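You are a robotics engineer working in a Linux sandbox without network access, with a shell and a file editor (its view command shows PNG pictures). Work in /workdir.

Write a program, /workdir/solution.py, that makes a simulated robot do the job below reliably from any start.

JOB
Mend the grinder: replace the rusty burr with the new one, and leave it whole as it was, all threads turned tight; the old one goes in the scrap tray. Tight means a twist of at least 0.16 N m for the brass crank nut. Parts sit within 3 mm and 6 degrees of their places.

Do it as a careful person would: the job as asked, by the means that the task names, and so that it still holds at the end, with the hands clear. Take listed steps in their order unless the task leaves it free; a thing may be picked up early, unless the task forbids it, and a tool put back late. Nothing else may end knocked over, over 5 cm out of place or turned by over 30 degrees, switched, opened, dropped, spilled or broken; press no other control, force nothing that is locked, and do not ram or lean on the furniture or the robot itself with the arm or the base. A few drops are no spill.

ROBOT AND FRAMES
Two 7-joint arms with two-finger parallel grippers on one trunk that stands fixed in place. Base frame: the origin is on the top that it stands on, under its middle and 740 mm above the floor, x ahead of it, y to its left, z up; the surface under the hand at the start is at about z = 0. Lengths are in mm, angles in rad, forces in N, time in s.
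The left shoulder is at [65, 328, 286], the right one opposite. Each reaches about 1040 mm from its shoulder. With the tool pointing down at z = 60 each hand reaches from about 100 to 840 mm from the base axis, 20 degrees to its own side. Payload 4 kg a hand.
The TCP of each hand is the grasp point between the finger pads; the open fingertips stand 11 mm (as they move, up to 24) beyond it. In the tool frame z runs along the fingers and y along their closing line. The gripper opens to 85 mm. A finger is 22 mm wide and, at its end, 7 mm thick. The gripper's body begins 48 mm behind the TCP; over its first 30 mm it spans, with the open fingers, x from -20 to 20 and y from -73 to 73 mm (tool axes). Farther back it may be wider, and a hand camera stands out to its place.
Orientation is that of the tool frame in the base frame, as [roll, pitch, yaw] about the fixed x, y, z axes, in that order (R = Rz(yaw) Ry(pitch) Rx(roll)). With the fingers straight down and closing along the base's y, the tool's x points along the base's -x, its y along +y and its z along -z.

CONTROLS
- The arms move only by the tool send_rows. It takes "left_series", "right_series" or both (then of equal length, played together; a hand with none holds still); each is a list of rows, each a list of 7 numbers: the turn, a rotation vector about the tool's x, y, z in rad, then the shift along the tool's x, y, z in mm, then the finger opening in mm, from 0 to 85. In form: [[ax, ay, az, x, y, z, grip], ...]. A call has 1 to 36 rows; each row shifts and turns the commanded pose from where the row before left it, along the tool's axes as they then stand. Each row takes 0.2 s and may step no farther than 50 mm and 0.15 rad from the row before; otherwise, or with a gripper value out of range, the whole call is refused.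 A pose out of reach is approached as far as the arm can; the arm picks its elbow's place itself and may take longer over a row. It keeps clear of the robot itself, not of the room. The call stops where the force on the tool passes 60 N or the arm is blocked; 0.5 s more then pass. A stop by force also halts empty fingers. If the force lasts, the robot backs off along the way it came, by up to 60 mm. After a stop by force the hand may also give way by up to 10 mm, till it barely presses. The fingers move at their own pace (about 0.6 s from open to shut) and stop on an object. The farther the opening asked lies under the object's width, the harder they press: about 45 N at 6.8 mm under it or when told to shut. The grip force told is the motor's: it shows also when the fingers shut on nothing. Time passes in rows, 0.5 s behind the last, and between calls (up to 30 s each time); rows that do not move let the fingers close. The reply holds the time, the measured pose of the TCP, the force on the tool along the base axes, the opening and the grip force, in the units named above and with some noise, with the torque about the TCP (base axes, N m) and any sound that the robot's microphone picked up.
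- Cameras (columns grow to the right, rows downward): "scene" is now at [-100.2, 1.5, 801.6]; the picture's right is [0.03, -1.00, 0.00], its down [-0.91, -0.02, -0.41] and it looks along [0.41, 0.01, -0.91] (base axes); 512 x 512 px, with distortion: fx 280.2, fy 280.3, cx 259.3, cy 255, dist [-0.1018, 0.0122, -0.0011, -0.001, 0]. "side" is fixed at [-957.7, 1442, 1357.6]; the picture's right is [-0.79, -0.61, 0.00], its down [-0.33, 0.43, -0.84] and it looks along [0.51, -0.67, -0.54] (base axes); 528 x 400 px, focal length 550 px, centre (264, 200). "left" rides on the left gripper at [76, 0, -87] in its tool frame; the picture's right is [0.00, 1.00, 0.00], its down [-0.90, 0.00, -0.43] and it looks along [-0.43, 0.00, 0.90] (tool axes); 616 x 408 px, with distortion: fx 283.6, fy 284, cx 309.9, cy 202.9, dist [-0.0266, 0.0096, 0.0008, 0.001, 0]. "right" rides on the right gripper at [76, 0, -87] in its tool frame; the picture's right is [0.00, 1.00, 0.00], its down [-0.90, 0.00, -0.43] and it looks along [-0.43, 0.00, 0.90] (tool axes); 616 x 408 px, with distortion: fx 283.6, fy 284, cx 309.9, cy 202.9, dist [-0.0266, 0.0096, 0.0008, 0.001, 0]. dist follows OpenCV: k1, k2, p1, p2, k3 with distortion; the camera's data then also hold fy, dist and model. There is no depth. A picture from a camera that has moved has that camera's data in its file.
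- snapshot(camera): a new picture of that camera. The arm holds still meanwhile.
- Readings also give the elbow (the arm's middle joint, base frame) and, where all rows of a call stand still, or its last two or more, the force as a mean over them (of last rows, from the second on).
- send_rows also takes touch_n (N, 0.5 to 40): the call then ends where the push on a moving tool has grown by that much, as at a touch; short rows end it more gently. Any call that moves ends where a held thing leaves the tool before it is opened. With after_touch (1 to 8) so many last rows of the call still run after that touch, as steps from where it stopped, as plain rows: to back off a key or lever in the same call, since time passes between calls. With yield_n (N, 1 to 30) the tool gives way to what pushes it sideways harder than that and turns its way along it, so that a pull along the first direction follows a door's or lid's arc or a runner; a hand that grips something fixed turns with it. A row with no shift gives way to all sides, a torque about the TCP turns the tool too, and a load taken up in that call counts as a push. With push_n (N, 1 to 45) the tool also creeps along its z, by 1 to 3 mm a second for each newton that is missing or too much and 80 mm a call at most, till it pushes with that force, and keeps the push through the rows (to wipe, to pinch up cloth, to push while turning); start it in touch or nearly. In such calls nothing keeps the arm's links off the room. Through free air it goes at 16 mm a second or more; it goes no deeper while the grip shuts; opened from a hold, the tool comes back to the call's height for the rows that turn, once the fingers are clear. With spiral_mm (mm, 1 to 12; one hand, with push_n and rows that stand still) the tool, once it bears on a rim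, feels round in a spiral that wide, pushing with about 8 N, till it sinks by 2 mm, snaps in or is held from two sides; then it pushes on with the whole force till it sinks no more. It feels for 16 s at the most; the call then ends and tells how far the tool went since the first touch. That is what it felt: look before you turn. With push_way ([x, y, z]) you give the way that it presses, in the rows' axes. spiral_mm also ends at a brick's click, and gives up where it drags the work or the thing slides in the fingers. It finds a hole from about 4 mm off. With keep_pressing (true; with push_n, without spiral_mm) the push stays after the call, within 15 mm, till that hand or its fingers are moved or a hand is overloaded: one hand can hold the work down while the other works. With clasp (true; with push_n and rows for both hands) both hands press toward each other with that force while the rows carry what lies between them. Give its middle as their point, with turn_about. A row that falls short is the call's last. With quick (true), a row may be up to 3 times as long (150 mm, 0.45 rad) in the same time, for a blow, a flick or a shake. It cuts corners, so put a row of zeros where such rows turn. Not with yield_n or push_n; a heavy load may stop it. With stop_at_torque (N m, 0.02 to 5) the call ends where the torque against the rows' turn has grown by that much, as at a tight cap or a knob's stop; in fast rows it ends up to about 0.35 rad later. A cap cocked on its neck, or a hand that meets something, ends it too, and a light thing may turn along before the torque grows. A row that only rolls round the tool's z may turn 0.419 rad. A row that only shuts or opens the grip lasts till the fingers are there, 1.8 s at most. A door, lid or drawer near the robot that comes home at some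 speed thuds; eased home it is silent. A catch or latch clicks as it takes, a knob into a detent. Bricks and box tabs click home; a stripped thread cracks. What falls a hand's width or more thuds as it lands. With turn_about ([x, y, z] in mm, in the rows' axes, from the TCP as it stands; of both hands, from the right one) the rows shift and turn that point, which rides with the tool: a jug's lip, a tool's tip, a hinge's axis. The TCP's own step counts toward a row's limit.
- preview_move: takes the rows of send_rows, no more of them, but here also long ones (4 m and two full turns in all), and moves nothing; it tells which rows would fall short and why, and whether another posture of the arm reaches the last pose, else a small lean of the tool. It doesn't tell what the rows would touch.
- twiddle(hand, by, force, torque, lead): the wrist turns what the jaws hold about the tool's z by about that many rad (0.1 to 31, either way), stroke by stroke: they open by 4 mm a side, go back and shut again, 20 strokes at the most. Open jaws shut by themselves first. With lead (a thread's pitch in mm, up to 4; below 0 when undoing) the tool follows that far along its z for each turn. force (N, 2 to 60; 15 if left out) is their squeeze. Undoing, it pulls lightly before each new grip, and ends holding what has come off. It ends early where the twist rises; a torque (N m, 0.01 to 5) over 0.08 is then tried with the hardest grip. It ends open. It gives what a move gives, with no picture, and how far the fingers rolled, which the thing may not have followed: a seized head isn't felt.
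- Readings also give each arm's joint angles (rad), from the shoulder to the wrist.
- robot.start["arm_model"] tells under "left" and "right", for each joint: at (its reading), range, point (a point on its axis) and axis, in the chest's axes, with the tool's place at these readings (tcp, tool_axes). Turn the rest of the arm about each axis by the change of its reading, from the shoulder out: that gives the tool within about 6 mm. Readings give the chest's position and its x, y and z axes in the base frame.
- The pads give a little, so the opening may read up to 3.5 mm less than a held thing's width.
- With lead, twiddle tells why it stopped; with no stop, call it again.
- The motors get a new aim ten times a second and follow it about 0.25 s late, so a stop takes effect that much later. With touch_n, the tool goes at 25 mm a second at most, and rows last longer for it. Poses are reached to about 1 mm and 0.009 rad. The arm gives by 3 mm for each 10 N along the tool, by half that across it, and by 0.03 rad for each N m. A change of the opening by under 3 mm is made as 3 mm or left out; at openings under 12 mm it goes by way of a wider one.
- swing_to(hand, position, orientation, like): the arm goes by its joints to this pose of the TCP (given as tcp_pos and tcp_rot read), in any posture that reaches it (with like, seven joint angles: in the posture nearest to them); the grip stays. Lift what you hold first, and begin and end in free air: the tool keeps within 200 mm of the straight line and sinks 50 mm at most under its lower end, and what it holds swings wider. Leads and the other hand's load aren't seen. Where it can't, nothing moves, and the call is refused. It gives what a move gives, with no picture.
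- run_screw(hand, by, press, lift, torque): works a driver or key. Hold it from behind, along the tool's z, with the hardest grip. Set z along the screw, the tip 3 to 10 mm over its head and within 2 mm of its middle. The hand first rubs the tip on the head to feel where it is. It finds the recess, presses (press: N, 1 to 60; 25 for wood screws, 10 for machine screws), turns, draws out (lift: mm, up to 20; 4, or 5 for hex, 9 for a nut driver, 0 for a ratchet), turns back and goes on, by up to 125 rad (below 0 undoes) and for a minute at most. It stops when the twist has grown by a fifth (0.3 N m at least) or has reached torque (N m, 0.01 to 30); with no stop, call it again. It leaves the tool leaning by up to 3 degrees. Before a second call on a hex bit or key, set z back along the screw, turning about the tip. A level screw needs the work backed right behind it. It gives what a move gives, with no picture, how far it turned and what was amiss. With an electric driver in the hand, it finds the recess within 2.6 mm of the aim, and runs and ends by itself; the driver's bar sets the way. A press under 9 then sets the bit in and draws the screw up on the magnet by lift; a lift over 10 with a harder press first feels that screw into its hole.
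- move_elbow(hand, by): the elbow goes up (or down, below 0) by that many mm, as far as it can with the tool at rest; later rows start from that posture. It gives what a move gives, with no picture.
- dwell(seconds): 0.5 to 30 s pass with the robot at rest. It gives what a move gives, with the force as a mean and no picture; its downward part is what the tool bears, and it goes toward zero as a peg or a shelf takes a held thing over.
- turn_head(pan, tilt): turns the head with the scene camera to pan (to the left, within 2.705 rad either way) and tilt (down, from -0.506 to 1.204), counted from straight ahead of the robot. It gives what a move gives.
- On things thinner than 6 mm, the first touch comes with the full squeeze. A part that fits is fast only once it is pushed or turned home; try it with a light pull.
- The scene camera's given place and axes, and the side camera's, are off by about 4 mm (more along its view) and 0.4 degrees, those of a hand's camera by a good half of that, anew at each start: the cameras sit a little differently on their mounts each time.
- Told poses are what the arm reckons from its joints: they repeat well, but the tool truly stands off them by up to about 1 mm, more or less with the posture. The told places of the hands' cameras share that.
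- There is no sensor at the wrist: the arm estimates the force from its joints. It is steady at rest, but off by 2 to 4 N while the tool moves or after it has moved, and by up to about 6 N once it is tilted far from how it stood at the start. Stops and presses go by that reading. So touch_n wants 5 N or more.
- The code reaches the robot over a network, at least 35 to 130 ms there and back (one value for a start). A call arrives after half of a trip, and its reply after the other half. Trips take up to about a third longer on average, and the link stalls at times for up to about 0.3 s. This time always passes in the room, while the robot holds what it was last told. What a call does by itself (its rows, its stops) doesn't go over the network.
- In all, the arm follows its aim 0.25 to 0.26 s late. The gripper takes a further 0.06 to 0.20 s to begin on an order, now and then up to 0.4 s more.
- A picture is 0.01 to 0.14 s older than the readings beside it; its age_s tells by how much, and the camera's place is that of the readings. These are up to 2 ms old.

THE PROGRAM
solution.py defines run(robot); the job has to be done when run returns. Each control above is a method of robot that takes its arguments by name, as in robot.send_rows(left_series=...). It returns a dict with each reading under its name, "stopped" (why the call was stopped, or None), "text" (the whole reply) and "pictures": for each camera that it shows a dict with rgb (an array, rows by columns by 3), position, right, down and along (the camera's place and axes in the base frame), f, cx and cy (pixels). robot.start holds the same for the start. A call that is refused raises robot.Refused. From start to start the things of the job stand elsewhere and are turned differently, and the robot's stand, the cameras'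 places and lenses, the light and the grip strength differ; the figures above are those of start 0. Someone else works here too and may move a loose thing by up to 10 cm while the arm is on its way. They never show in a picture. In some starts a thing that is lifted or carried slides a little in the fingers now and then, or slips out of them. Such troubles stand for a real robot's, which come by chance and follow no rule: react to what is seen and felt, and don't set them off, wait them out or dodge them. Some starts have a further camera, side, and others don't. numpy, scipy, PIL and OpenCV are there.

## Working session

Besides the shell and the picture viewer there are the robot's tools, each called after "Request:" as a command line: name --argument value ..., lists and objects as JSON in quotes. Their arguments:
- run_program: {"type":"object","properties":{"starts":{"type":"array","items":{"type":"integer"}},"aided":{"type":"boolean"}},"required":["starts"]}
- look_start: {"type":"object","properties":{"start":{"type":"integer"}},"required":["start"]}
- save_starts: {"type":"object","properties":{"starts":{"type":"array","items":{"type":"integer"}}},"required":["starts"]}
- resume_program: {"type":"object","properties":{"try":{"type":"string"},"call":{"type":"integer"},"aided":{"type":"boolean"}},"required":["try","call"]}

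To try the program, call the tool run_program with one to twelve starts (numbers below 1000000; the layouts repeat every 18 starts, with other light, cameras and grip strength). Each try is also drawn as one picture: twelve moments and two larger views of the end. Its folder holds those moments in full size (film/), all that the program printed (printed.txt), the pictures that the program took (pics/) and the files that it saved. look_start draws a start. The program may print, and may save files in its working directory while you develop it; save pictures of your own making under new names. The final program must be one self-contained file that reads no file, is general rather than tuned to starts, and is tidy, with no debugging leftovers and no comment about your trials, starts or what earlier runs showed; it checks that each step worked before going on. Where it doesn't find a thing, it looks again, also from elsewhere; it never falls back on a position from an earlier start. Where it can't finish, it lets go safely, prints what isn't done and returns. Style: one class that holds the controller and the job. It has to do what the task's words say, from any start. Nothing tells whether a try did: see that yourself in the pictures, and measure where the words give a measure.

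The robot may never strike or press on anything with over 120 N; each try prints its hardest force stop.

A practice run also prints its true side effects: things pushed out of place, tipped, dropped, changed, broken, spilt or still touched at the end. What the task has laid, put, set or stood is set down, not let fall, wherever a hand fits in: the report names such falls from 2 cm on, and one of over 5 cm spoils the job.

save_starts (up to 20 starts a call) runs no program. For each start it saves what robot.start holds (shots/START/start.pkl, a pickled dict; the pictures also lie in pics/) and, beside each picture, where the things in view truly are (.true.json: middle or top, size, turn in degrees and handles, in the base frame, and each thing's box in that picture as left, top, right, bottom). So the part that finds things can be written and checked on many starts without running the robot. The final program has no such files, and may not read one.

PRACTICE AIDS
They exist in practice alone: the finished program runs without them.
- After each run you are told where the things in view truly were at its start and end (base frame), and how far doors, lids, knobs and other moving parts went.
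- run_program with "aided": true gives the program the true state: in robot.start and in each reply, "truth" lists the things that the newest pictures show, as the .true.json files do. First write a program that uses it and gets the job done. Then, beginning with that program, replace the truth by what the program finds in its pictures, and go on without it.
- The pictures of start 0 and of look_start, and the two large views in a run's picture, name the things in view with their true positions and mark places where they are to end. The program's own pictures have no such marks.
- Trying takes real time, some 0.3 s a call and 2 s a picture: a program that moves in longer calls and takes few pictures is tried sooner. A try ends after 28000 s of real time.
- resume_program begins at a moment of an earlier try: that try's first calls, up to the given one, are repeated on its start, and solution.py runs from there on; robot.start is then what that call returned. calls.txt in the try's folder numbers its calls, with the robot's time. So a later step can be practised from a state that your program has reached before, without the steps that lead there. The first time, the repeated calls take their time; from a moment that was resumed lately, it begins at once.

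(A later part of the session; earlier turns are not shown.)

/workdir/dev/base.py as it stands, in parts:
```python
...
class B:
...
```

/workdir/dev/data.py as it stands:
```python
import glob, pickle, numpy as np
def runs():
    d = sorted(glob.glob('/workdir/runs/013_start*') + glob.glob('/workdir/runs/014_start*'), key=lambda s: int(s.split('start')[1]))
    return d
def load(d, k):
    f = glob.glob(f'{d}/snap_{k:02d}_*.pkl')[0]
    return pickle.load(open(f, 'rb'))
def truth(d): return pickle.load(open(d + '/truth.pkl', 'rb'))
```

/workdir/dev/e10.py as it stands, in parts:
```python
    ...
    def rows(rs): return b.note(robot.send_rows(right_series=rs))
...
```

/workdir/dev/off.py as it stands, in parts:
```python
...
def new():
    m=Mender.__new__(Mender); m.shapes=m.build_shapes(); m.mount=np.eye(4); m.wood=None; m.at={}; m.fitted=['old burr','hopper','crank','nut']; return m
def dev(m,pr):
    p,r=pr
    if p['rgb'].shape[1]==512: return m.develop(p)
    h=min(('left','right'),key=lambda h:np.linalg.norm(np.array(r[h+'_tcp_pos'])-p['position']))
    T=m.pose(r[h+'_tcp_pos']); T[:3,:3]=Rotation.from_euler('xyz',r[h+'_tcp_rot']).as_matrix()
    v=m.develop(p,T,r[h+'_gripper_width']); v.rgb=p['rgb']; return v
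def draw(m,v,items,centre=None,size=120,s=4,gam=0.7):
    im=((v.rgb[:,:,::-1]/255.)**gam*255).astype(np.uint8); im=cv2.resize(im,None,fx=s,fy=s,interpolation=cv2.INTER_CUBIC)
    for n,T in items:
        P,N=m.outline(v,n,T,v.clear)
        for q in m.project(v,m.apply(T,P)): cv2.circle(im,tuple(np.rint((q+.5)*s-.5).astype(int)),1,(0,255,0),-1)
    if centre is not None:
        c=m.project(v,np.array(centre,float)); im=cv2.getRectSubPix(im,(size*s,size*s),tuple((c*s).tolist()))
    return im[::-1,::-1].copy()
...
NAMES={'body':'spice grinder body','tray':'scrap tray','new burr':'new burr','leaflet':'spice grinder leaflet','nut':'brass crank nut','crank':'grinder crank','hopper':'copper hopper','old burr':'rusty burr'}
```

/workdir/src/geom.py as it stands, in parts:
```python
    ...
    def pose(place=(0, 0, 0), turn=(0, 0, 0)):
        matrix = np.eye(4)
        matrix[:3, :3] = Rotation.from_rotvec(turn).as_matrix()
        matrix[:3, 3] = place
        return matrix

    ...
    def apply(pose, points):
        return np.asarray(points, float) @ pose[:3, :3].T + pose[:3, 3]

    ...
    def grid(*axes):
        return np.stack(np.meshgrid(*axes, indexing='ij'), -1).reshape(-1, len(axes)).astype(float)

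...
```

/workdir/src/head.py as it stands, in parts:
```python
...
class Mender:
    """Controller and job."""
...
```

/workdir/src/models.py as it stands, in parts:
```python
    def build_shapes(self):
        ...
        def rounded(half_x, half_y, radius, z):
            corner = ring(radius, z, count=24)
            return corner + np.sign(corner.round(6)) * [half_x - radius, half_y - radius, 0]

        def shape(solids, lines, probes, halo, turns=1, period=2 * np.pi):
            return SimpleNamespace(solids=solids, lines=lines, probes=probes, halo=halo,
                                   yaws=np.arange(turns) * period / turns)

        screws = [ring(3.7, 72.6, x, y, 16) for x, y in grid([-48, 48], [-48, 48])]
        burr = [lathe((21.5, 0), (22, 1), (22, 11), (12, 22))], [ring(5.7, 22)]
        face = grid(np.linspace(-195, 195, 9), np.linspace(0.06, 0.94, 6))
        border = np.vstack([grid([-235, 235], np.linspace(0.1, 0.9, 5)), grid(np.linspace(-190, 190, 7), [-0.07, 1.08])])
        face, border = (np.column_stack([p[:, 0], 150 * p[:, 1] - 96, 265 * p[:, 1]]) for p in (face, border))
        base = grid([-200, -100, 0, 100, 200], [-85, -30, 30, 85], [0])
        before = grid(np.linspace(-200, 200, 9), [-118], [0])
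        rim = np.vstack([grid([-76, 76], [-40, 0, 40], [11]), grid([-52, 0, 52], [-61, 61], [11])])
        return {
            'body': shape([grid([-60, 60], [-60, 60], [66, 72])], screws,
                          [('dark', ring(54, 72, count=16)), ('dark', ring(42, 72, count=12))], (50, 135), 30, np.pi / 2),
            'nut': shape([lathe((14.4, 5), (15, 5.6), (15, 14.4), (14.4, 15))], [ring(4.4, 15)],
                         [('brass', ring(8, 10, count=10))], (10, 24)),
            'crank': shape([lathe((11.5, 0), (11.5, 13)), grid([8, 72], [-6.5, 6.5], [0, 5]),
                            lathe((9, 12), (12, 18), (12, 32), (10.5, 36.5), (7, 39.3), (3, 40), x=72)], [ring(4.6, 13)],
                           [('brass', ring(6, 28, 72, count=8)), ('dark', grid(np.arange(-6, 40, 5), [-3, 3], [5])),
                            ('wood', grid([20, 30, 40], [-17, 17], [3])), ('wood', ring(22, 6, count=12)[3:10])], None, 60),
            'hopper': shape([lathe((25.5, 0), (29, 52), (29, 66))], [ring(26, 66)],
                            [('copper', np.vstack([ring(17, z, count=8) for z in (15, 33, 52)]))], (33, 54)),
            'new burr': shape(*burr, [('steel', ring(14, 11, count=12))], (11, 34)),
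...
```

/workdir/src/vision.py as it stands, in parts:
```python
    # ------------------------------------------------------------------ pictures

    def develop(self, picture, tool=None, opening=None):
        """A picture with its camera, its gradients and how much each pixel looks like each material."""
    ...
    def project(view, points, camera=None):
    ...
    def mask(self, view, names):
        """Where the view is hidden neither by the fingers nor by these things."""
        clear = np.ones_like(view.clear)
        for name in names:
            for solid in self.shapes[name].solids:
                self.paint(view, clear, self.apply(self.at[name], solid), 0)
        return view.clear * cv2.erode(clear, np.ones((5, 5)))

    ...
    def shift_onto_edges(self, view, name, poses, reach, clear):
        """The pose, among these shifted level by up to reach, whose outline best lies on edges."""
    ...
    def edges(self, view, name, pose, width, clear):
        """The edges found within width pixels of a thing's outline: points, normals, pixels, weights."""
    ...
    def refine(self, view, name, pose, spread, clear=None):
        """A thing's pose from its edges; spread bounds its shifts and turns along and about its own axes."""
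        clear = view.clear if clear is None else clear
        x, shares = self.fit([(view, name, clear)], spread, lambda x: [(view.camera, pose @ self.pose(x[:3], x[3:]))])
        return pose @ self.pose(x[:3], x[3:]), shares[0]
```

View /tmp/m1.png

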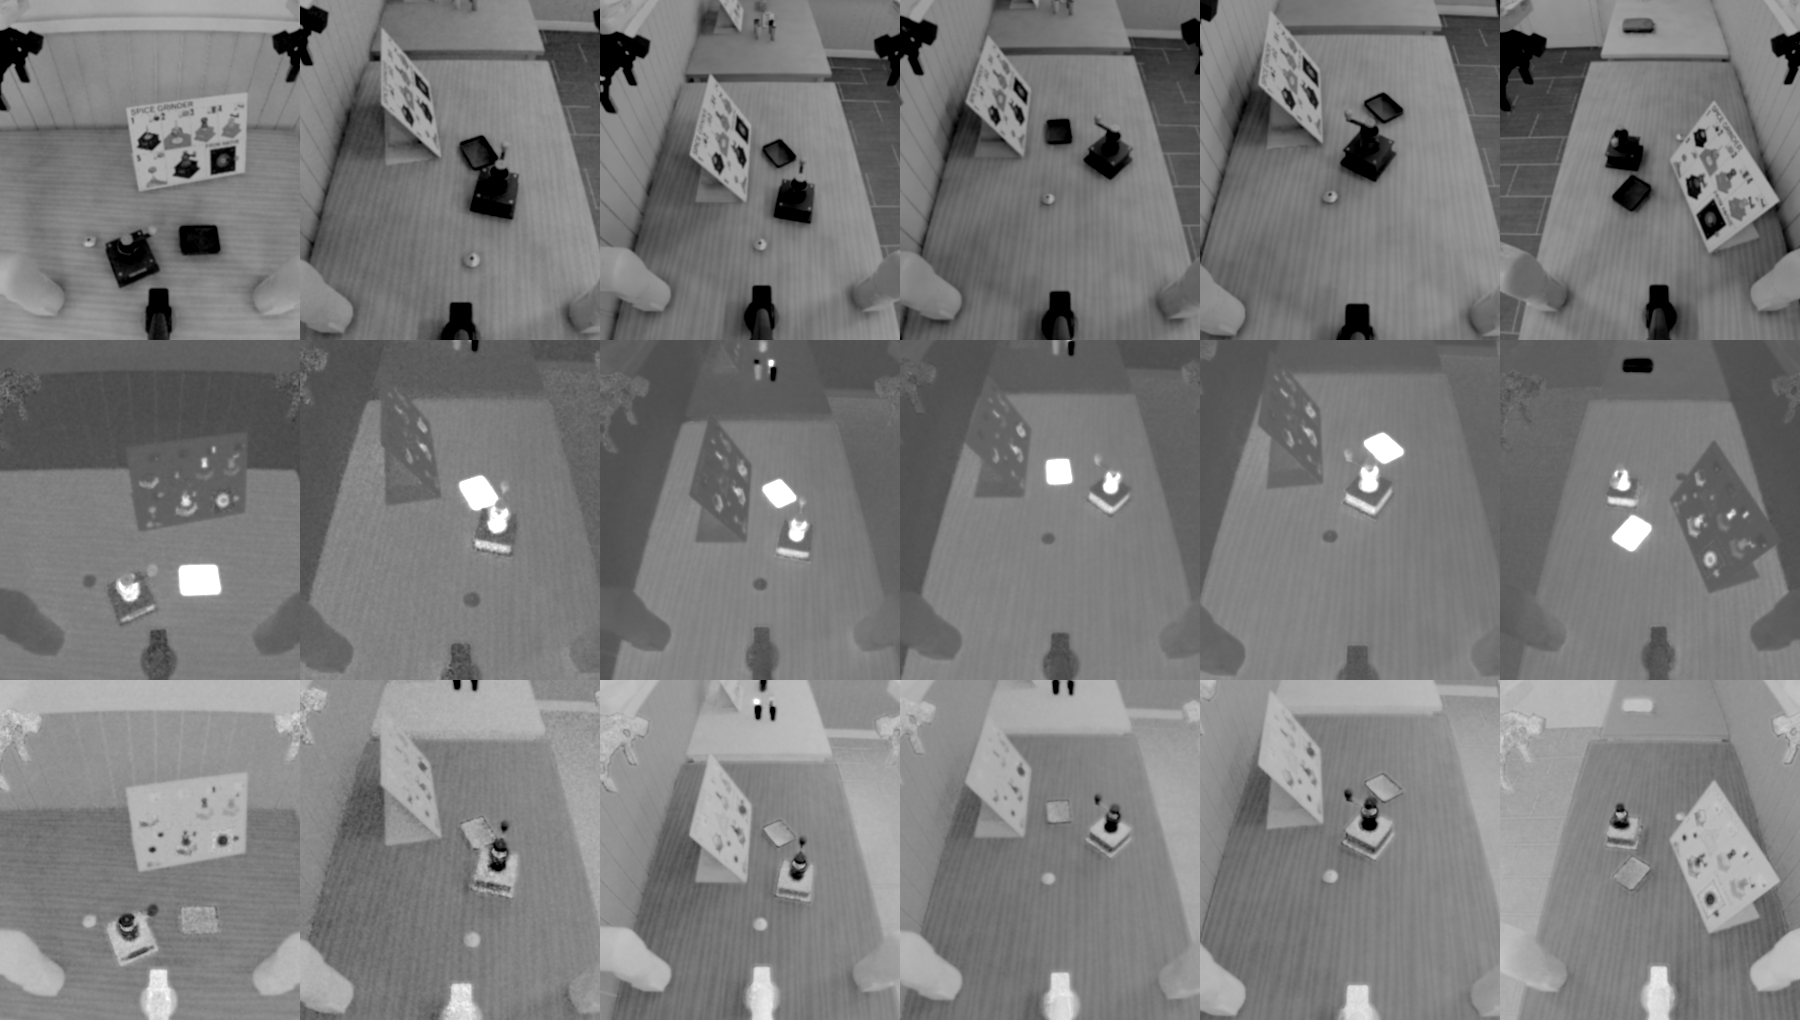

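```bash
cd /workdir/dev; python3 - <<'EOF'
from off import *
p,r=load(runs()[0],1); print(r.keys(), r['text'][:400])
s=pickle.load(open('/workdir/shots/0/start.pkl','rb'))
for h in ('left','right'):
    p=s['pictures'][h]; T=Mender.pose(s[h+'_tcp_pos']); T[:3,:3]=Rotation.from_euler('xyz',s[h+'_tcp_rot']).as_matrix()
    C=Mender.pose(p['position']); C[:3,:3]=np.column_stack([p['right'],p['down'],p['along']])
    print(np.array2string(np.linalg.inv(T)@C,precision=4))
s=open('off.py').read()
s=s.replace("def dev(m,pr):","CT=np.array([[0,-.902,-.4316,76],[1,0,0,0],[0,-.4316,.902,-87],[0,0,0,1.]])\ndef dev(m,pr,w=85):")
a=s.index("    h=min("); b=s.index("def draw")
s=s[:a]+"""    C=m.pose(p['position']); C[:3,:3]=np.column_stack([p['right'],p['down'],p['along']])
    v=m.develop(p,C@np.linalg.inv(CT),w); v.rgb=p['rgb']; return v
"""+s[b:]
s=s.replace("return m.develop(p)","v=m.develop(p); v.rgb=p['rgb']; return v")
open('off.py','w').write(s)
EOF
python3 t2.py
```

```text
dict_keys(['stopped', 'text', 'taken', 'truth']) taken
[[  0.0002  -0.902   -0.4318  74.6258]
 [  1.       0.0004  -0.0005  -1.2038]
 [  0.0006  -0.4318   0.902  -87.5502]
 [  0.       0.       0.       1.    ]]
[[  0.001   -0.9019  -0.4319  75.7997]
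 [  1.       0.0005   0.0012  -0.579 ]
 [ -0.0009  -0.4318   0.9019 -87.6004]
 [  0.       0.       0.       1.    ]]
18 0.38 [-1.5 -2. ] 0.86 [ 1.07 -2.89 -1.93] | mount [-0.17 -0.63 -1.32] [-2.16  1.59  0.42] G [ 0.57 -2.11 -0.01] -0.1 0.10 [0.89 0.8  0.8  0.88 0.83 0.89 0.76 0.88 0.83 0.8 ] 1.3s
19 0.40 [ 0.   -4.25] 0.78 [ 1.32 -2.68 -0.34] | mount [-0.04 -1.87  0.36] [0.28 3.73 1.66] G [ 0.38 -0.73  0.01] -0.2 0.10 [0.78 0.8  0.68 0.95 0.45 0.48 0.31 0.39 0.56 0.43] 1.3s
20 0.34 [-2.25  1.  ] 0.78 [-1.57  0.    0.07] | mount [0.92 0.31 0.56] [0.63 4.04 1.83] G [-0.05  1.56  0.01] 0.3 0.16 [0.74 0.75 0.71 0.92 0.58 0.8  0.78 0.79 0.75 0.8 ] 1.1s
21 0.38 [-4.12 -1.62] 0.85 [-3.6   0.27  5.88] | mount [ 0.99 -0.03  7.82] [-0.21  1.87  0.54] G [-0.31  0.54  0.07] -0.3 0.25 [0.8  0.66 0.62 0.89 0.45 0.84 0.73 0.63 0.37 0.76] 1.2s
22 0.37 [-1.5   1.75] 0.77 [-0.58  1.26  0.35] | mount [-0.62 -0.29  2.38] [-1.02  0.3   0.26] G [-0.39  0.24  0.02] -0.0 0.13 [0.78 0.72 0.65 0.95 0.82 0.86 0.86 0.84 0.75 0.78] 1.1s
23 0.36 [-3.  -3.5] 0.68 [-1.96 -4.43 -0.08] | mount [-2.07 -0.24  1.23] [0.28 4.83 3.  ] G [-1.76 -4.47  0.01] -0.2 -0.03 [0.58 0.8  0.63 0.85 0.16 0.08 0.12 0.11 0.19 0.15] 1.1s
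24 0.37 [-5.   0.5] 0.86 [ 1.55 -0.32 -2.18] | mount [-2.78  0.48 -2.8 ] [2.21 2.95 2.34] G [-0.4  -0.98 -0.03] -0.5 0.18 [0.87 0.78 0.72 0.86 0.68 0.88 0.79 0.83 0.81 0.82] 1.2s
25 0.45 [-1.5  1. ] 0.81 [-0.16  1.65  0.42] | mount [-1.23 -1.58  1.88] [-4.94 -0.7   0.11] G [-0.09  0.16  0.02] -0.1 0.19 [0.79 0.8  0.79 0.88 0.78 0.91 0.9  0.91 0.86 0.87] 1.1s
26 0.38 [-2.5  2.5] 0.78 [-1.11  1.24 -2.12] | mount [-0.29  1.17 -2.12] [-4.02 -2.39 -1.05] G [-0.53 -0.64 -0.02] -0.0 0.21 [0.77 0.71 0.84 0.93 0.74 0.72 0.86 0.89 0.78 0.69] 1.1s
27 0.39 [-4.88  1.  ] 0.79 [-3.73 -1.06  0.31] | mount [ 0.37 -0.91  1.33] [-5.13  2.38  0.47] G [-1.22 -0.75  0.02] 0.2 0.12 [0.64 0.5  0.7  0.8  0.6  0.65 0.74 0.66 0.68 0.83] 1.1s
28 0.38 [ 0.86 -2.21] 0.85 [ 0.83 -2.05  1.17] | mount [ 0.38 -3.59  0.76] [-4.13  2.52  1.39] G [ 0.68 -0.02  0.02] 0.3 0.23 [0.85 0.8  0.75 1.   0.71 0.71 0.76 0.95 0.81 0.87] 1.1s
29 0.37 [ 0.   -1.25] 0.82 [ 1.11 -2.9  -1.38] | mount [ 1.15 -0.9  -0.99] [-1.34  0.24 -0.28] G [ 1.3  -1.21 -0.01] -0.4 0.17 [0.83 0.82 0.79 0.93 0.61 0.87 0.76 0.75 0.71 0.78] 1.1s
30 0.45 [-5.  0.] 0.86 [-2.82  1.95  0.56] | mount [-0.03 -0.34  2.33] [-4.7   0.17  0.11] G [-0.87  1.13  0.02] -0.4 0.22 [0.88 0.8  0.78 0.83 0.7  0.83 0.86 0.95 0.79 0.83] 1.2s
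31 0.40 [-2.  0.] 0.86 [-1.93  1.1   3.15] | mount [-1.2  -0.31  4.51] [-1.49  2.8   1.77] G [-0.21  0.    0.04] -0.0 0.21 [0.87 0.83 0.79 0.92 0.88 0.81 0.86 0.94 0.83 0.83] 1.2s
32 0.32 [-8.25 -0.5 ] 0.92 [-2.3   1.31  2.03] | mount [0.31 0.56 1.63] [-2.38 -0.2  -0.19] G [0.28 1.37 0.01] -0.1 0.12 [0.89 0.78 0.83 0.85 0.78 0.81 0.52 0.66 0.86 0.76] 1.2s
33 0.28 [ 2.4 -4.7] 0.78 [ 1.95  0.56 -4.73] | mount [-0.68  0.32 -5.3 ] [-1.32  0.44  0.41] G [ 0.94 -0.31 -0.05] -0.3 0.11 [0.72 0.73 0.59 0.95 0.83 0.81 0.87 0.9  0.9  0.8 ] 1.0s
34 0.42 [-3.75 -2.  ] 0.81 [-2.26 -0.87 -2.43] | mount [-0.15  1.27 -1.94] [-2.97  3.52  1.81] G [-0.35 -0.3  -0.02] -0.1 0.13 [0.82 0.82 0.72 0.91 0.74 0.49 0.72 0.47 0.88 0.76] 1.1s
35 0.40 [-0.75  3.25] 0.85 [ 1.07  1.26 -0.04] | mount [-0.14 -0.94  0.58] [-2.81 -3.13 -1.26] G [0.57 0.15 0.01] 0.1 0.21 [0.89 0.78 0.79 0.89 0.7  0.84 0.78 0.81 0.75 0.83] 1.1s
```

View /tmp/m1.png

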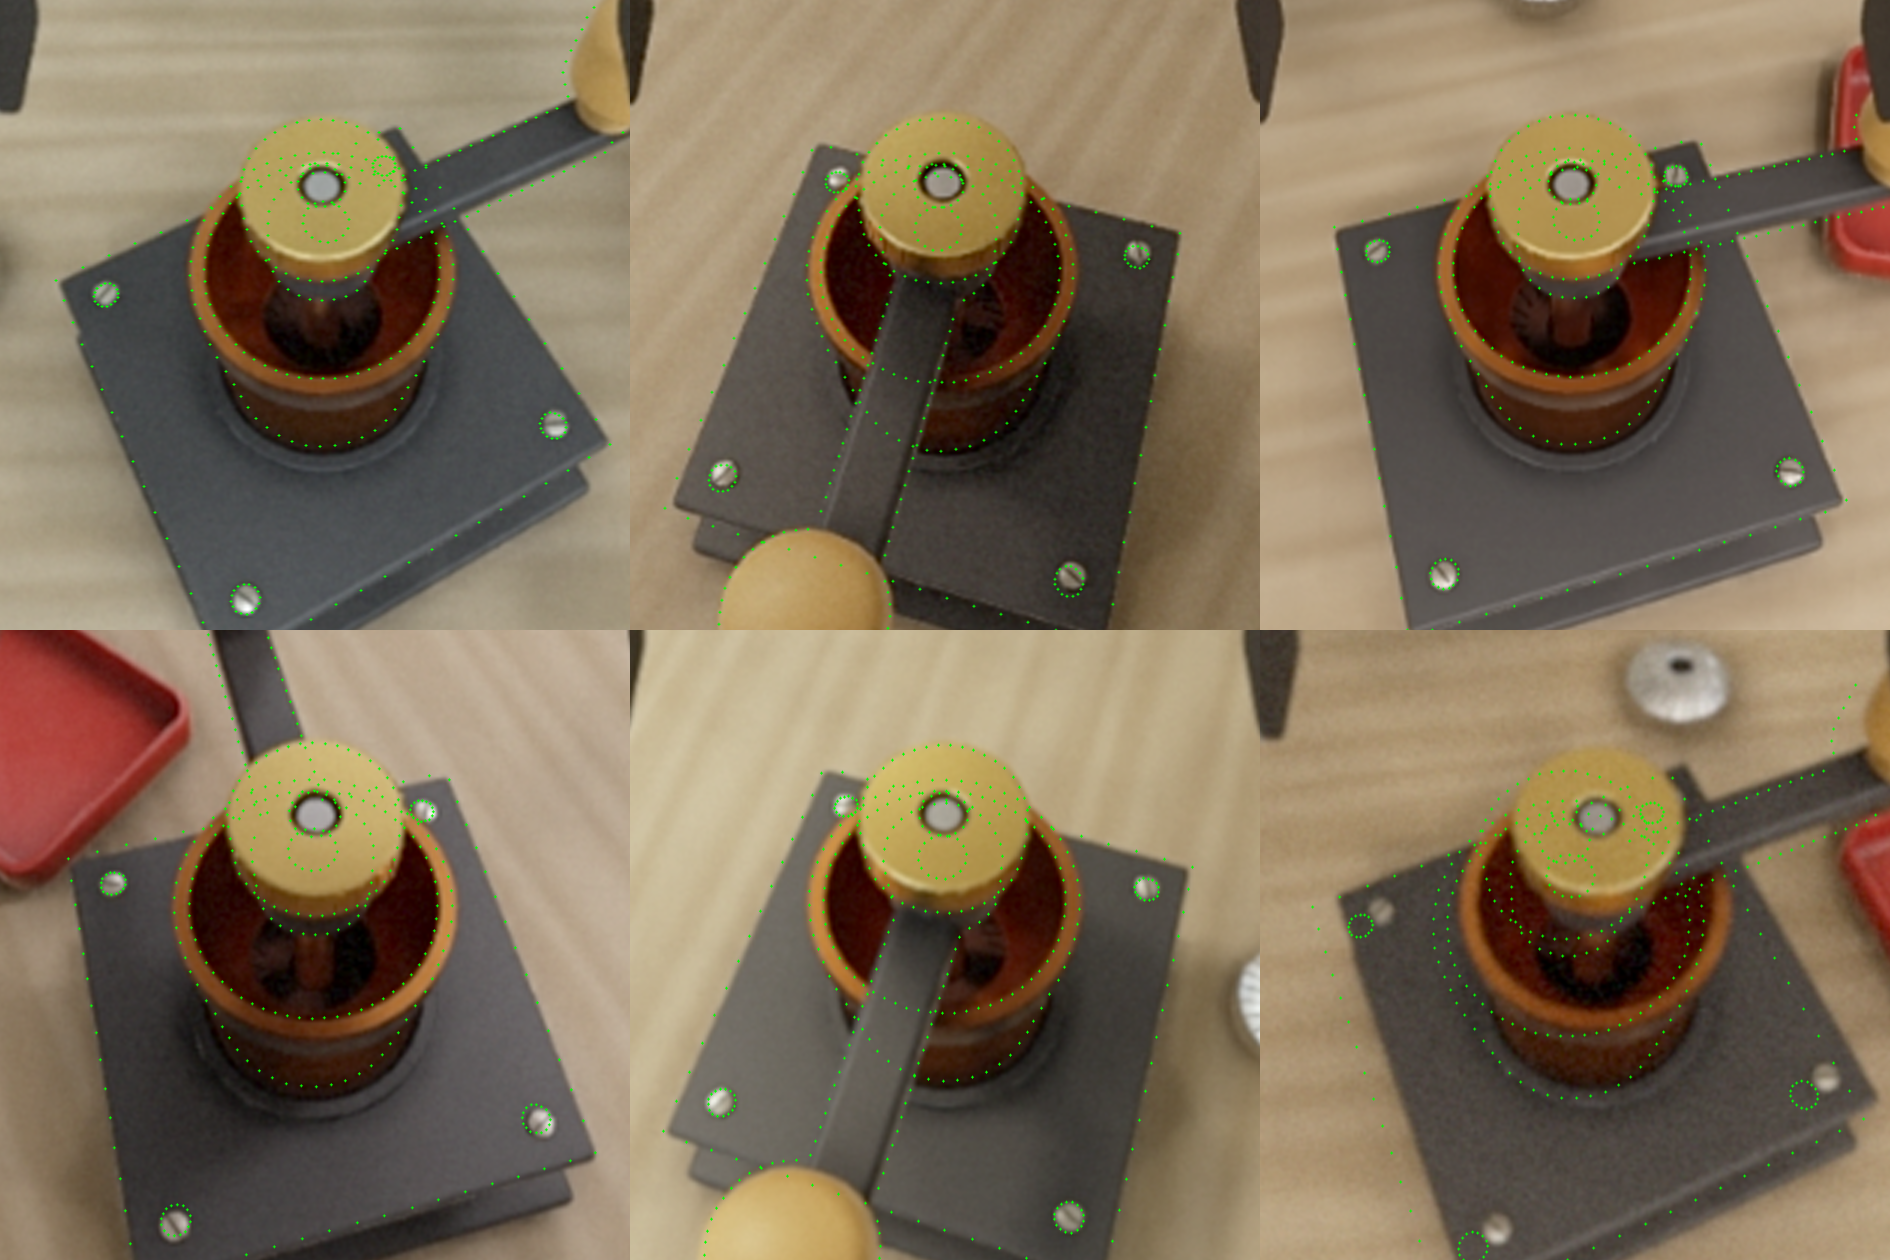

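```bash
cd /workdir/dev; cat > t3.py <<'EOF'
from off import *
import time
def stack(m,B,yawc):
    m.at['body']=B
    for n in ('hopper','nut'): m.at[n]=B@m.pose((0,0,m.SEAT[n]))
    m.at['crank']=m.pose(B[:3,3]+145*UP,yawc*UP)@m.pose(turn=(0,0.07,0))
KEY=np.vstack([Mender.grid([-48,48],[-48,48],[72]),[[0,0,173]]*3])
ALL=[]
for d in runs():
    m=new(); t=truth(d); dev(m,load(d,0)); t0=time.time(); G=np.array(t[NAMES['body']]['centre'])*[1,1,0]; ty=np.radians(t[NAMES['body']]['yaw'])
    V=[dev(m,load(d,k)) for k in range(1,6)]; B=m.pose(G+[2,-2,0],ty*UP); Ts=[]; sh=[]
    for v in V:
        T=m.shift_onto_edges(v,'body',[B@m.pose((0,0,z)) for z in (-5,0,5)],9,v.clear)
        T,_=m.refine(v,'body',T,[3,3,4,0.003,0.003,0.03]); stack(m,T,ty)
        S=[(v,'body',m.mask(v,['hopper','nut','crank'])),(v,'nut',m.mask(v,[]))]
        x,s=m.fit(S,[3,3,3,.006,.006,.03],lambda x:[(v.camera,T@m.pose(x[:3],x[3:])@m.pose((0,0,z))) for z in (0,158)])
        Ts.append(T@m.pose(x[:3],x[3:])); sh+=s
    def res(x):
        b=B@m.pose(x[6:9],x[9]*UP)
        return np.concatenate([(m.apply(v.told@m.pose(x[:3],x[3:6])@np.linalg.inv(v.told)@T,KEY)-m.apply(b,KEY)).ravel() for v,T in zip(V,Ts)])
    sp=np.array([3,3,3,.005,.005,.005,9,9,1,.1])
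    x=least_squares(lambda x:np.r_[res(x*sp)/0.6,x],np.zeros(10)).x*sp; r=res(x).reshape(5,7,3)
    print(d[-2:],'mount',x[:3],x[3:6]*1000,'G',(B@m.pose(x[6:9]))[:3,3]-G,'rms %.2f'%r.std(),'z',r[:,:,2].mean(1),'nut-plate',(np.linalg.norm((r[:,4]-r[:,:4].mean(1))[:,:2],axis=1)),'%.2f'%min(sh))
    ALL.append((d,Ts,ty))
pickle.dump(ALL,open('/tmp/poses.pkl','wb'))
for k in range(0,18,3):
  s=pickle.load(open(f'/workdir/shots/{k}/start.pkl','rb'))
  for h in ('left','right'):
    p=s['pictures'][h]; T=Mender.pose(s[h+'_tcp_pos']); T[:3,:3]=Rotation.from_euler('xyz',s[h+'_tcp_rot']).as_matrix()
    print(m.apply(np.linalg.inv(T),p['position']),end=' ')
EOF
python3 t3.py
```

```text
18 mount [-0.14 -0.33 -1.07] [-0.71  1.46  0.39] G [ 0.59 -2.02 -0.13] rms 0.39 z [-0.45  0.66 -0.11  0.7  -0.81] nut-plate [0.09 0.41 0.05 0.37 0.12] 0.65
19 mount [ 0.19 -2.25 -0.48] [1.02 2.74 1.27] G [-0.13 -0.27  0.04] rms 0.32 z [-0.58  0.73 -0.13 -0.36  0.34] nut-plate [0.34 0.33 0.16 0.22 0.24] 0.57
20 mount [1.2  0.32 0.48] [0.87 2.83 1.3 ] G [-0.02  1.59  0.07] rms 0.26 z [ 0.16  0.44  0.01 -0.21 -0.4 ] nut-plate [0.42 0.4  0.26 0.21 0.36] 0.63
21 mount [0.94 0.26 8.38] [-0.47  3.22  1.15] G [0.12 0.68 0.86] rms 0.48 z [-0.86  0.04  0.77 -0.04  0.13] nut-plate [0.34 0.23 0.1  0.03 0.37] 0.62
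22 mount [-0.56  0.02  2.49] [ 0.05 -0.    0.03] G [-0.42  0.25  0.27] rms 0.37 z [-0.78  0.99 -0.03  0.07 -0.23] nut-plate [0.28 0.24 0.01 0.1  0.33] 0.64
23 mount [ 2.37 -0.64  0.92] [0.53 4.2  1.29] G [ 0.52 -0.84  0.14] rms 0.27 z [-0.74  0.23  0.26  0.18  0.08] nut-plate [0.2  0.1  0.24 0.51 0.14] 0.59
24 mount [-2.58  0.17 -2.7 ] [1.54 2.29 1.68] G [-0.36 -0.97 -0.29] rms 0.33 z [ 0.13 -0.17  0.9  -0.5  -0.38] nut-plate [0.33 0.03 0.13 0.18 0.4 ] 0.59
25 mount [-1.27 -1.24  2.07] [-3.36 -0.55  0.12] G [-0.09  0.18  0.26] rms 0.27 z [-0.37  0.57 -0.15 -0.37  0.34] nut-plate [0.11 0.37 0.15 0.09 0.12] 0.72
26 mount [-0.59  1.61 -1.08] [-1.19 -1.34 -0.53] G [-0.41 -0.72 -0.15] rms 0.27 z [ 0.37 -0.31  0.25  0.26 -0.58] nut-plate [0.23 0.2  0.16 0.11 0.37] 0.70
27 mount [0.69 0.14 2.2 ] [-1.35  1.51  0.16] G [-0.99 -0.96  0.3 ] rms 0.73 z [-1.34 -0.57  1.77  0.55 -0.39] nut-plate [0.05 0.26 0.74 0.34 0.34] 0.66
28 mount [ 0.62 -3.15  0.86] [-1.99  1.51  0.72] G [0.64 0.18 0.26] rms 0.42 z [-0.26  0.86  0.76 -0.73 -0.61] nut-plate [0.21 0.27 0.4  0.16 0.16] 0.69
29 mount [ 1.16 -0.82 -0.83] [-0.85  0.2  -0.17] G [ 1.49 -1.32 -0.05] rms 0.35 z [-0.6  -0.28  0.92 -0.02 -0.02] nut-plate [0.11 0.22 0.59 0.3  0.22] 0.71
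30 mount [-0.08  0.13  2.48] [-2.91  0.43  0.25] G [-0.72  1.15  0.27] rms 0.40 z [-0.96  0.29  0.83 -0.42  0.28] nut-plate [0.13 0.05 0.44 0.25 0.13] 0.68
31 mount [-1.03 -0.22  4.62] [-1.26  2.18  1.18] G [-0.12  0.01  0.48] rms 0.28 z [-0.46 -0.   -0.1  -0.21  0.81] nut-plate [0.14 0.21 0.17 0.04 0.17] 0.80
32 mount [0.18 1.06 2.41] [ 0.01  0.1  -0.07] G [0.26 1.47 0.18] rms 0.52 z [ 1.08  0.01 -0.18  0.45 -1.34] nut-plate [0.35 0.09 0.43 0.09 0.2 ] 0.62
33 mount [-0.71  0.11 -4.99] [-1.03  0.68  0.44] G [ 1.05 -0.34 -0.51] rms 0.33 z [-0.63 -0.03  0.37 -0.3   0.56] nut-plate [0.35 0.19 0.38 0.12 0.37] 0.78
34 mount [ 0.54  2.33 -1.32] [1.3  1.43 0.82] G [-0.25 -0.33 -0.26] rms 0.59 z [-0.14  1.04 -0.03  0.74 -1.62] nut-plate [0.43 0.33 0.24 0.75 0.19] 0.58
35 mount [-0.22 -0.64  0.7 ] [-1.6  -2.64 -0.91] G [0.55 0.   0.12] rms 0.39 z [-0.64 -0.31  0.02  1.16 -0.22] nut-plate [0.09 0.3  0.17 0.31 0.13] 0.71
[ 74.63  -1.2  -87.55] [ 75.8   -0.58 -87.6 ] [ 75.7   -1.61 -87.3 ] [ 76.    -0.29 -87.8 ] [ 74.3   -0.23 -87.3 ] [ 75.4   -0.36 -87.4 ] [ 74.32   0.98 -87.45] [ 75.27   0.17 -87.55] [ 74.5   -1.11 -87.4 ] [ 75.22  -0.5  -87.95] [ 74.1  -0.8 -87.4] [ 75.23  -0.14 -87.55] 
```

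```bash
cd /workdir/dev; python3 - <<'EOF'
from off import *
import re
L=[l for l in open('../runs/018_start1/printed.txt') if ' F [' in l]
F=sorted(glob.glob('../runs/018_start1/snap*.pkl'))
for l,f in list(zip(L,F))[::2]:
    tcp=np.array(eval(re.search(r'\[[^\]]*\]',l).group(0))); p=pickle.load(open(f,'rb'))[0]
    R=np.column_stack([p['right'],p['down'],p['along']])@CT[:3,:3].T
    print(f.split('/')[-1][5:-4],R.T@(p['position']-tcp),end=' | ')
EOF
cat > t4.py <<'EOF'
from off import *
# global shape parameters from per-view free fits (Schur complement)
ALL=pickle.load(open('/tmp/poses.pkl','rb'))
def stack(m,B,yawc):
    m.at['body']=B
    for n in ('hopper','nut'): m.at[n]=B@m.pose((0,0,m.SEAT[n]))
    m.at['crank']=m.pose(B[:3,3]+145*UP,yawc*UP)@m.pose(turn=(0,0.07,0))
def basis(name,P):
    out={}; rad=P*[1,1,0]; r=np.linalg.norm(rad,axis=1,keepdims=True); rad=rad/r; r=r[:,0]; z=P[:,2]; Z=np.tile(UP,(len(P),1))
    def add(k,sel,v): out[k]=v*sel[:,None]
    if name=='body':
        scr=np.abs(P[:,:2]).max(1)<55; c=np.sign(P)*[1,1,0]; d=(P-c*48)*[1,1,0]; d/=np.linalg.norm(d,axis=1,keepdims=True)
        add('screw_off',scr,c); add('screw_r',scr,d); add('screw_z',scr,Z)
        e=c*(np.abs(P)>59.5); add('plate_top',~scr&(z>71),e); add('plate_low',~scr&(z<=71),e)
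    if name=='nut':
        add('hole_r',r<6,rad); add('hole_z',r<6,Z); add('nut_r',r>6,rad); add('nut_lowz',(r>6)&(z<7),Z)
    if name=='hopper':
        inner=(r<27)&(z>60); add('hop_in',inner,rad); add('hop_z',z>60,Z); add('hop_out',~inner&(z>50),rad)
    return out
keys=['screw_off','screw_r','screw_z','plate_top','plate_low','hole_r','hole_z','nut_r','nut_lowz','hop_in','hop_z','hop_out']
data=[]
for d,Ts,ty in ALL:
    m=new(); dev(m,load(d,0))
    for k,T in enumerate(Ts):
        v=dev(m,load(d,k+1)); stack(m,T,ty); rows=[]
        for n,z,cl in (('body',0,['hopper','nut','crank']),('nut',158,[]),('hopper',72,['nut','crank'])):
            P,N,U,W=m.edges(v,n,T@m.pose((0,0,z)),2,m.mask(v,cl)); b=basis(n,P)
            if n=='hopper': W=W*(P[:,2]>55)
            P=P+z*UP; f=lambda X:(m.project(v,X)*N).sum(1); f0=f(m.apply(T,P))
            Jp=np.stack([(f(m.apply(T@m.pose(e[:3],e[3:]),P))-f0)/e.sum() for e in np.diag([.1,.1,.1,1e-3,1e-3,1e-3])],1)
            Js=np.stack([(f(m.apply(T,P+0.1*b[k2]))-f0)/0.1 if k2 in b else 0*f0 for k2 in keys],1)
            rows.append(np.c_[Jp,Js,(U*N).sum(1)-f0,W])
        data.append(np.vstack(rows))
th=np.zeros(len(keys)); xs=np.zeros((len(data),6))
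for it in range(12):
    H=np.eye(len(keys))*1.0; g=np.zeros(len(keys)); keep=[]
    for D,x in zip(data,xs):
        Jp,Js,r,W=D[:,:6],D[:,6:-2],D[:,-2],D[:,-1]; e=r-Jp@x-Js@th; w=W/(1+(e/0.4)**2)
        A=Jp.T@(Jp*w[:,None])+np.diag(1/np.array([3,3,3,.01,.01,.03])**2); Bm=Jp.T@(Js*w[:,None]); Ai=np.linalg.inv(A); gp=Jp.T@(w*r)
        H+=Js.T@(Js*w[:,None])-Bm.T@Ai@Bm; g+=Js.T@(w*r)-Bm.T@Ai@gp; keep.append((Ai,Bm,gp))
    H[0,0]+=1e6
    th=np.linalg.solve(H,g); xs=np.array([Ai@(gp-Bm@th) for Ai,Bm,gp in keep])
print(); print(dict(zip(keys,th.round(2).tolist()))); print('mean dx by view',xs.reshape(18,5,6).mean(0)[:,:3].T)
EOF
python3 t4.py
```

```text
00_over [ 74.95   0.29 -87.28] | 02_grip [ 75.32   0.08 -87.69] | 04_low [ 75.23   0.35 -87.6 ] | 06_let go [ 75.26   0.2  -87.81] | 08_tips [ 75.34   0.4  -87.28] | 10_lifted [ 75.06   0.42 -87.55] | 12_(0.7, 0) [ 75.29   0.01 -87.84] | 14_(0, 0.7) [ 75.17   0.13 -87.86] | 16_(1.4, 0) [ 75.11  -0.02 -87.83] | 18_(0, 1.4) [ 75.15   0.6  -87.85] | 20_end [ 75.06   0.16 -87.45] | 
{'screw_off': -0.0, 'screw_r': -0.37, 'screw_z': 1.98, 'plate_top': -0.45, 'plate_low': -0.03, 'hole_r': 0.18, 'hole_z': -0.29, 'nut_r': 0.2, 'nut_lowz': 0.14, 'hop_in': -0.18, 'hop_z': 0.23, 'hop_out': 0.22}
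mean dx by view [[-0.28 -0.35  0.38 -0.04  0.25]
 [ 0.01 -0.01  0.2  -0.39  0.02]
 [ 0.   -0.49 -0.5  -0.28  0.02]]
```

```bash
cd /workdir/dev; sed -i 's/ring(3.7, 72.6, x, y, 16)/ring(3.35, 74.6, x, y, 16)/; s/ring(4.4, 15)/ring(4.55, 14.8)/; s/lathe((14.4, 5), (15, 5.6), (15, 14.4), (14.4, 15))/lathe((14.6, 5.1), (15.1, 5.7), (15.1, 14.4), (14.6, 15))/' ../src/models.py
sed -i "s/add('plate_low',~scr&(z<=71),e)/add('plate_low',~scr\&(z<=69),e); add('plate_z',~scr\&(z>71),Z); add('plate_lz',~scr\&(z<=69),Z)/; s/'plate_low','hole_r'/'plate_low','plate_z','plate_lz','hole_r'/" t4.py; python3 t3.py >/dev/null; python3 t4.py
```

```text
{'screw_off': 0.0, 'screw_r': -0.02, 'screw_z': -0.21, 'plate_top': -0.14, 'plate_low': 0.04, 'plate_z': -1.16, 'plate_lz': -0.01, 'hole_r': 0.04, 'hole_z': -0.21, 'nut_r': 0.06, 'nut_lowz': -0.23, 'hop_in': -0.17, 'hop_z': 0.04, 'hop_out': 0.24}
mean dx by view [[-0.02  0.01 -0.01  0.01  0.  ]
 [-0.01 -0.03  0.09  0.02  0.09]
 [ 0.71  0.51  0.48  0.64  0.69]]
```

```bash
cd /workdir/dev; sed -i 's/grid(\[-60, 60\], \[-60, 60\], \[66, 72\])/grid([-60, 60], [-60, 60], [66.2, 70.9])/' ../src/models.py; python3 t3.py | cut -c1-150 | head -18; python3 t4.py
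python3 - <<'EOF'
import cv2,numpy as np
a=cv2.imread('/workdir/runs/004_start1/snap_16_otherhand.png')[::-1,::-1]; b=cv2.imread('/workdir/runs/004_start1/snap_15_sideburr.png')[::-1,::-1]
c=cv2.imread('/workdir/runs/018_start1/snap_10_lifted.png')[::-1,::-1]; d=cv2.imread('/workdir/runs/018_start1/snap_12_(0.7, 0).png')[::-1,::-1]
cv2.imwrite('/tmp/m1.png',cv2.resize(np.vstack([np.hstack([a,b]),np.hstack([c,d])]),None,fx=1.4,fy=1.4,interpolation=cv2.INTER_CUBIC))
EOF
```

```text
18 mount [-0.12 -0.76 -1.3 ] [-2.85  1.43  0.51] G [ 0.56 -2.16 -0.13] rms 0.22 z [ 0.05  0.15  0.06  0.31 -0.58] nut-plate [0.18 0.06 0.24 0.13 0.2 ]
19 mount [ 0.17 -2.53 -0.49] [-0.59  2.91  1.47] G [-0.14 -0.37  0.05] rms 0.17 z [-0.15  0.26 -0.13 -0.19  0.21] nut-plate [0.2  0.28 0.15 0.23 0.17]
20 mount [ 1.16 -0.08  0.33] [-1.57  3.2   1.51] G [0.   1.48 0.09] rms 0.24 z [ 0.36  0.19 -0.03 -0.35 -0.18] nut-plate [0.21 0.17 0.47 0.03 0.22] 0.
21 mount [ 0.92 -0.13  8.05] [-2.99  3.21  1.25] G [0.04 0.6  0.83] rms 0.40 z [-0.49  0.23  0.29 -0.02  0.03] nut-plate [0.19 0.47 0.37 0.24 0.19] 0.
22 mount [-0.56 -0.54  1.98] [-3.15  0.11  0.15] G [-0.47  0.17  0.26] rms 0.22 z [-0.18  0.61 -0.11 -0.18 -0.13] nut-plate [0.08 0.16 0.15 0.12 0.06]
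23 mount [ 2.29 -1.    0.33] [-1.99  4.73  1.66] G [ 0.57 -0.89  0.1 ] rms 0.32 z [-0.89  0.25  0.25  0.53 -0.14] nut-plate [0.15 0.11 0.22 0.34 0.19]
24 mount [-2.61 -0.24 -3.25] [-1.02  2.39  1.76] G [-0.36 -1.04 -0.32] rms 0.22 z [-0.09 -0.02  0.46 -0.25 -0.11] nut-plate [0.23 0.18 0.19 0.29 0.31]
25 mount [-1.28 -1.67  1.49] [-5.99 -0.49  0.05] G [-0.09  0.05  0.23] rms 0.18 z [-0.2   0.41 -0.15 -0.1   0.06] nut-plate [0.03 0.14 0.15 0.26 0.08]
26 mount [-0.59  1.15 -1.86] [-4.12 -1.36 -0.58] G [-0.36 -0.78 -0.21] rms 0.19 z [-0.02 -0.36  0.32  0.14 -0.09] nut-plate [0.24 0.04 0.08 0.13 0.1 ]
27 mount [ 0.63 -0.42  1.67] [-4.24  1.79  0.28] G [-1.12 -0.87  0.23] rms 0.49 z [-0.9  -0.34  0.89  0.33  0.04] nut-plate [0.22 0.18 0.29 0.16 0.36]
28 mount [ 0.53 -3.38  0.74] [-3.23  1.98  0.93] G [ 0.61 -0.01  0.25] rms 0.27 z [-0.5   0.47  0.6  -0.27 -0.29] nut-plate [0.04 0.17 0.18 0.14 0.03]
29 mount [ 1.2  -1.11 -1.06] [-2.47  0.12 -0.19] G [ 1.38 -1.32 -0.06] rms 0.18 z [-0.23  0.1   0.22  0.18 -0.27] nut-plate [0.12 0.13 0.41 0.31 0.22]
30 mount [-0.1  -0.33  2.14] [-5.23  0.81  0.35] G [-0.79  1.09  0.24] rms 0.21 z [-0.54 -0.11  0.42  0.15  0.1 ] nut-plate [0.18 0.27 0.06 0.15 0.12]
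31 mount [-1.1  -0.35  4.56] [-2.02  2.53  1.5 ] G [-0.2   0.    0.47] rms 0.10 z [-0.02 -0.16  0.1  -0.05  0.16] nut-plate [0.03 0.16 0.14 0.02 0.07]
32 mount [0.12 0.73 1.81] [-2.15  0.45  0.16] G [0.27 1.41 0.14] rms 0.21 z [ 0.41 -0.   -0.05 -0.   -0.35] nut-plate [0.25 0.2  0.18 0.33 0.26] 0.78
33 mount [-0.72 -0.13 -4.9 ] [-2.48  0.63  0.33] G [ 1.07 -0.24 -0.49] rms 0.25 z [-0.42 -0.24  0.07  0.06  0.51] nut-plate [0.12 0.2  0.31 0.15 0.3 ]
34 mount [ 0.52  1.7  -1.77] [-2.01  1.83  0.98] G [-0.06 -0.26 -0.27] rms 0.28 z [-0.18  0.56 -0.19  0.29 -0.5 ] nut-plate [0.3  0.26 0.07 0.32 0.1 ]
35 mount [-0.2  -0.88  0.75] [-2.53 -2.93 -1.15] G [0.52 0.03 0.14] rms 0.23 z [-0.32 -0.26  0.15  0.62 -0.18] nut-plate [0.1  0.3  0.1  0.06 0.07] 0.

{'screw_off': 0.0, 'screw_r': -0.02, 'screw_z': 0.11, 'plate_top': 0.0, 'plate_low': 0.03, 'plate_z': 0.0, 'plate_lz': -0.17, 'hole_r': 0.05, 'hole_z': -0.11, 'nut_r': 0.12, 'nut_lowz': -0.04, 'hop_in': -0.13, 'hop_z': 0.16, 'hop_out': 0.27}
mean dx by view [[-0.08 -0.08  0.1  -0.01  0.06]
 [ 0.    0.03  0.06 -0.08  0.06]
 [-0.14 -0.23 -0.23 -0.19 -0.14]]
```

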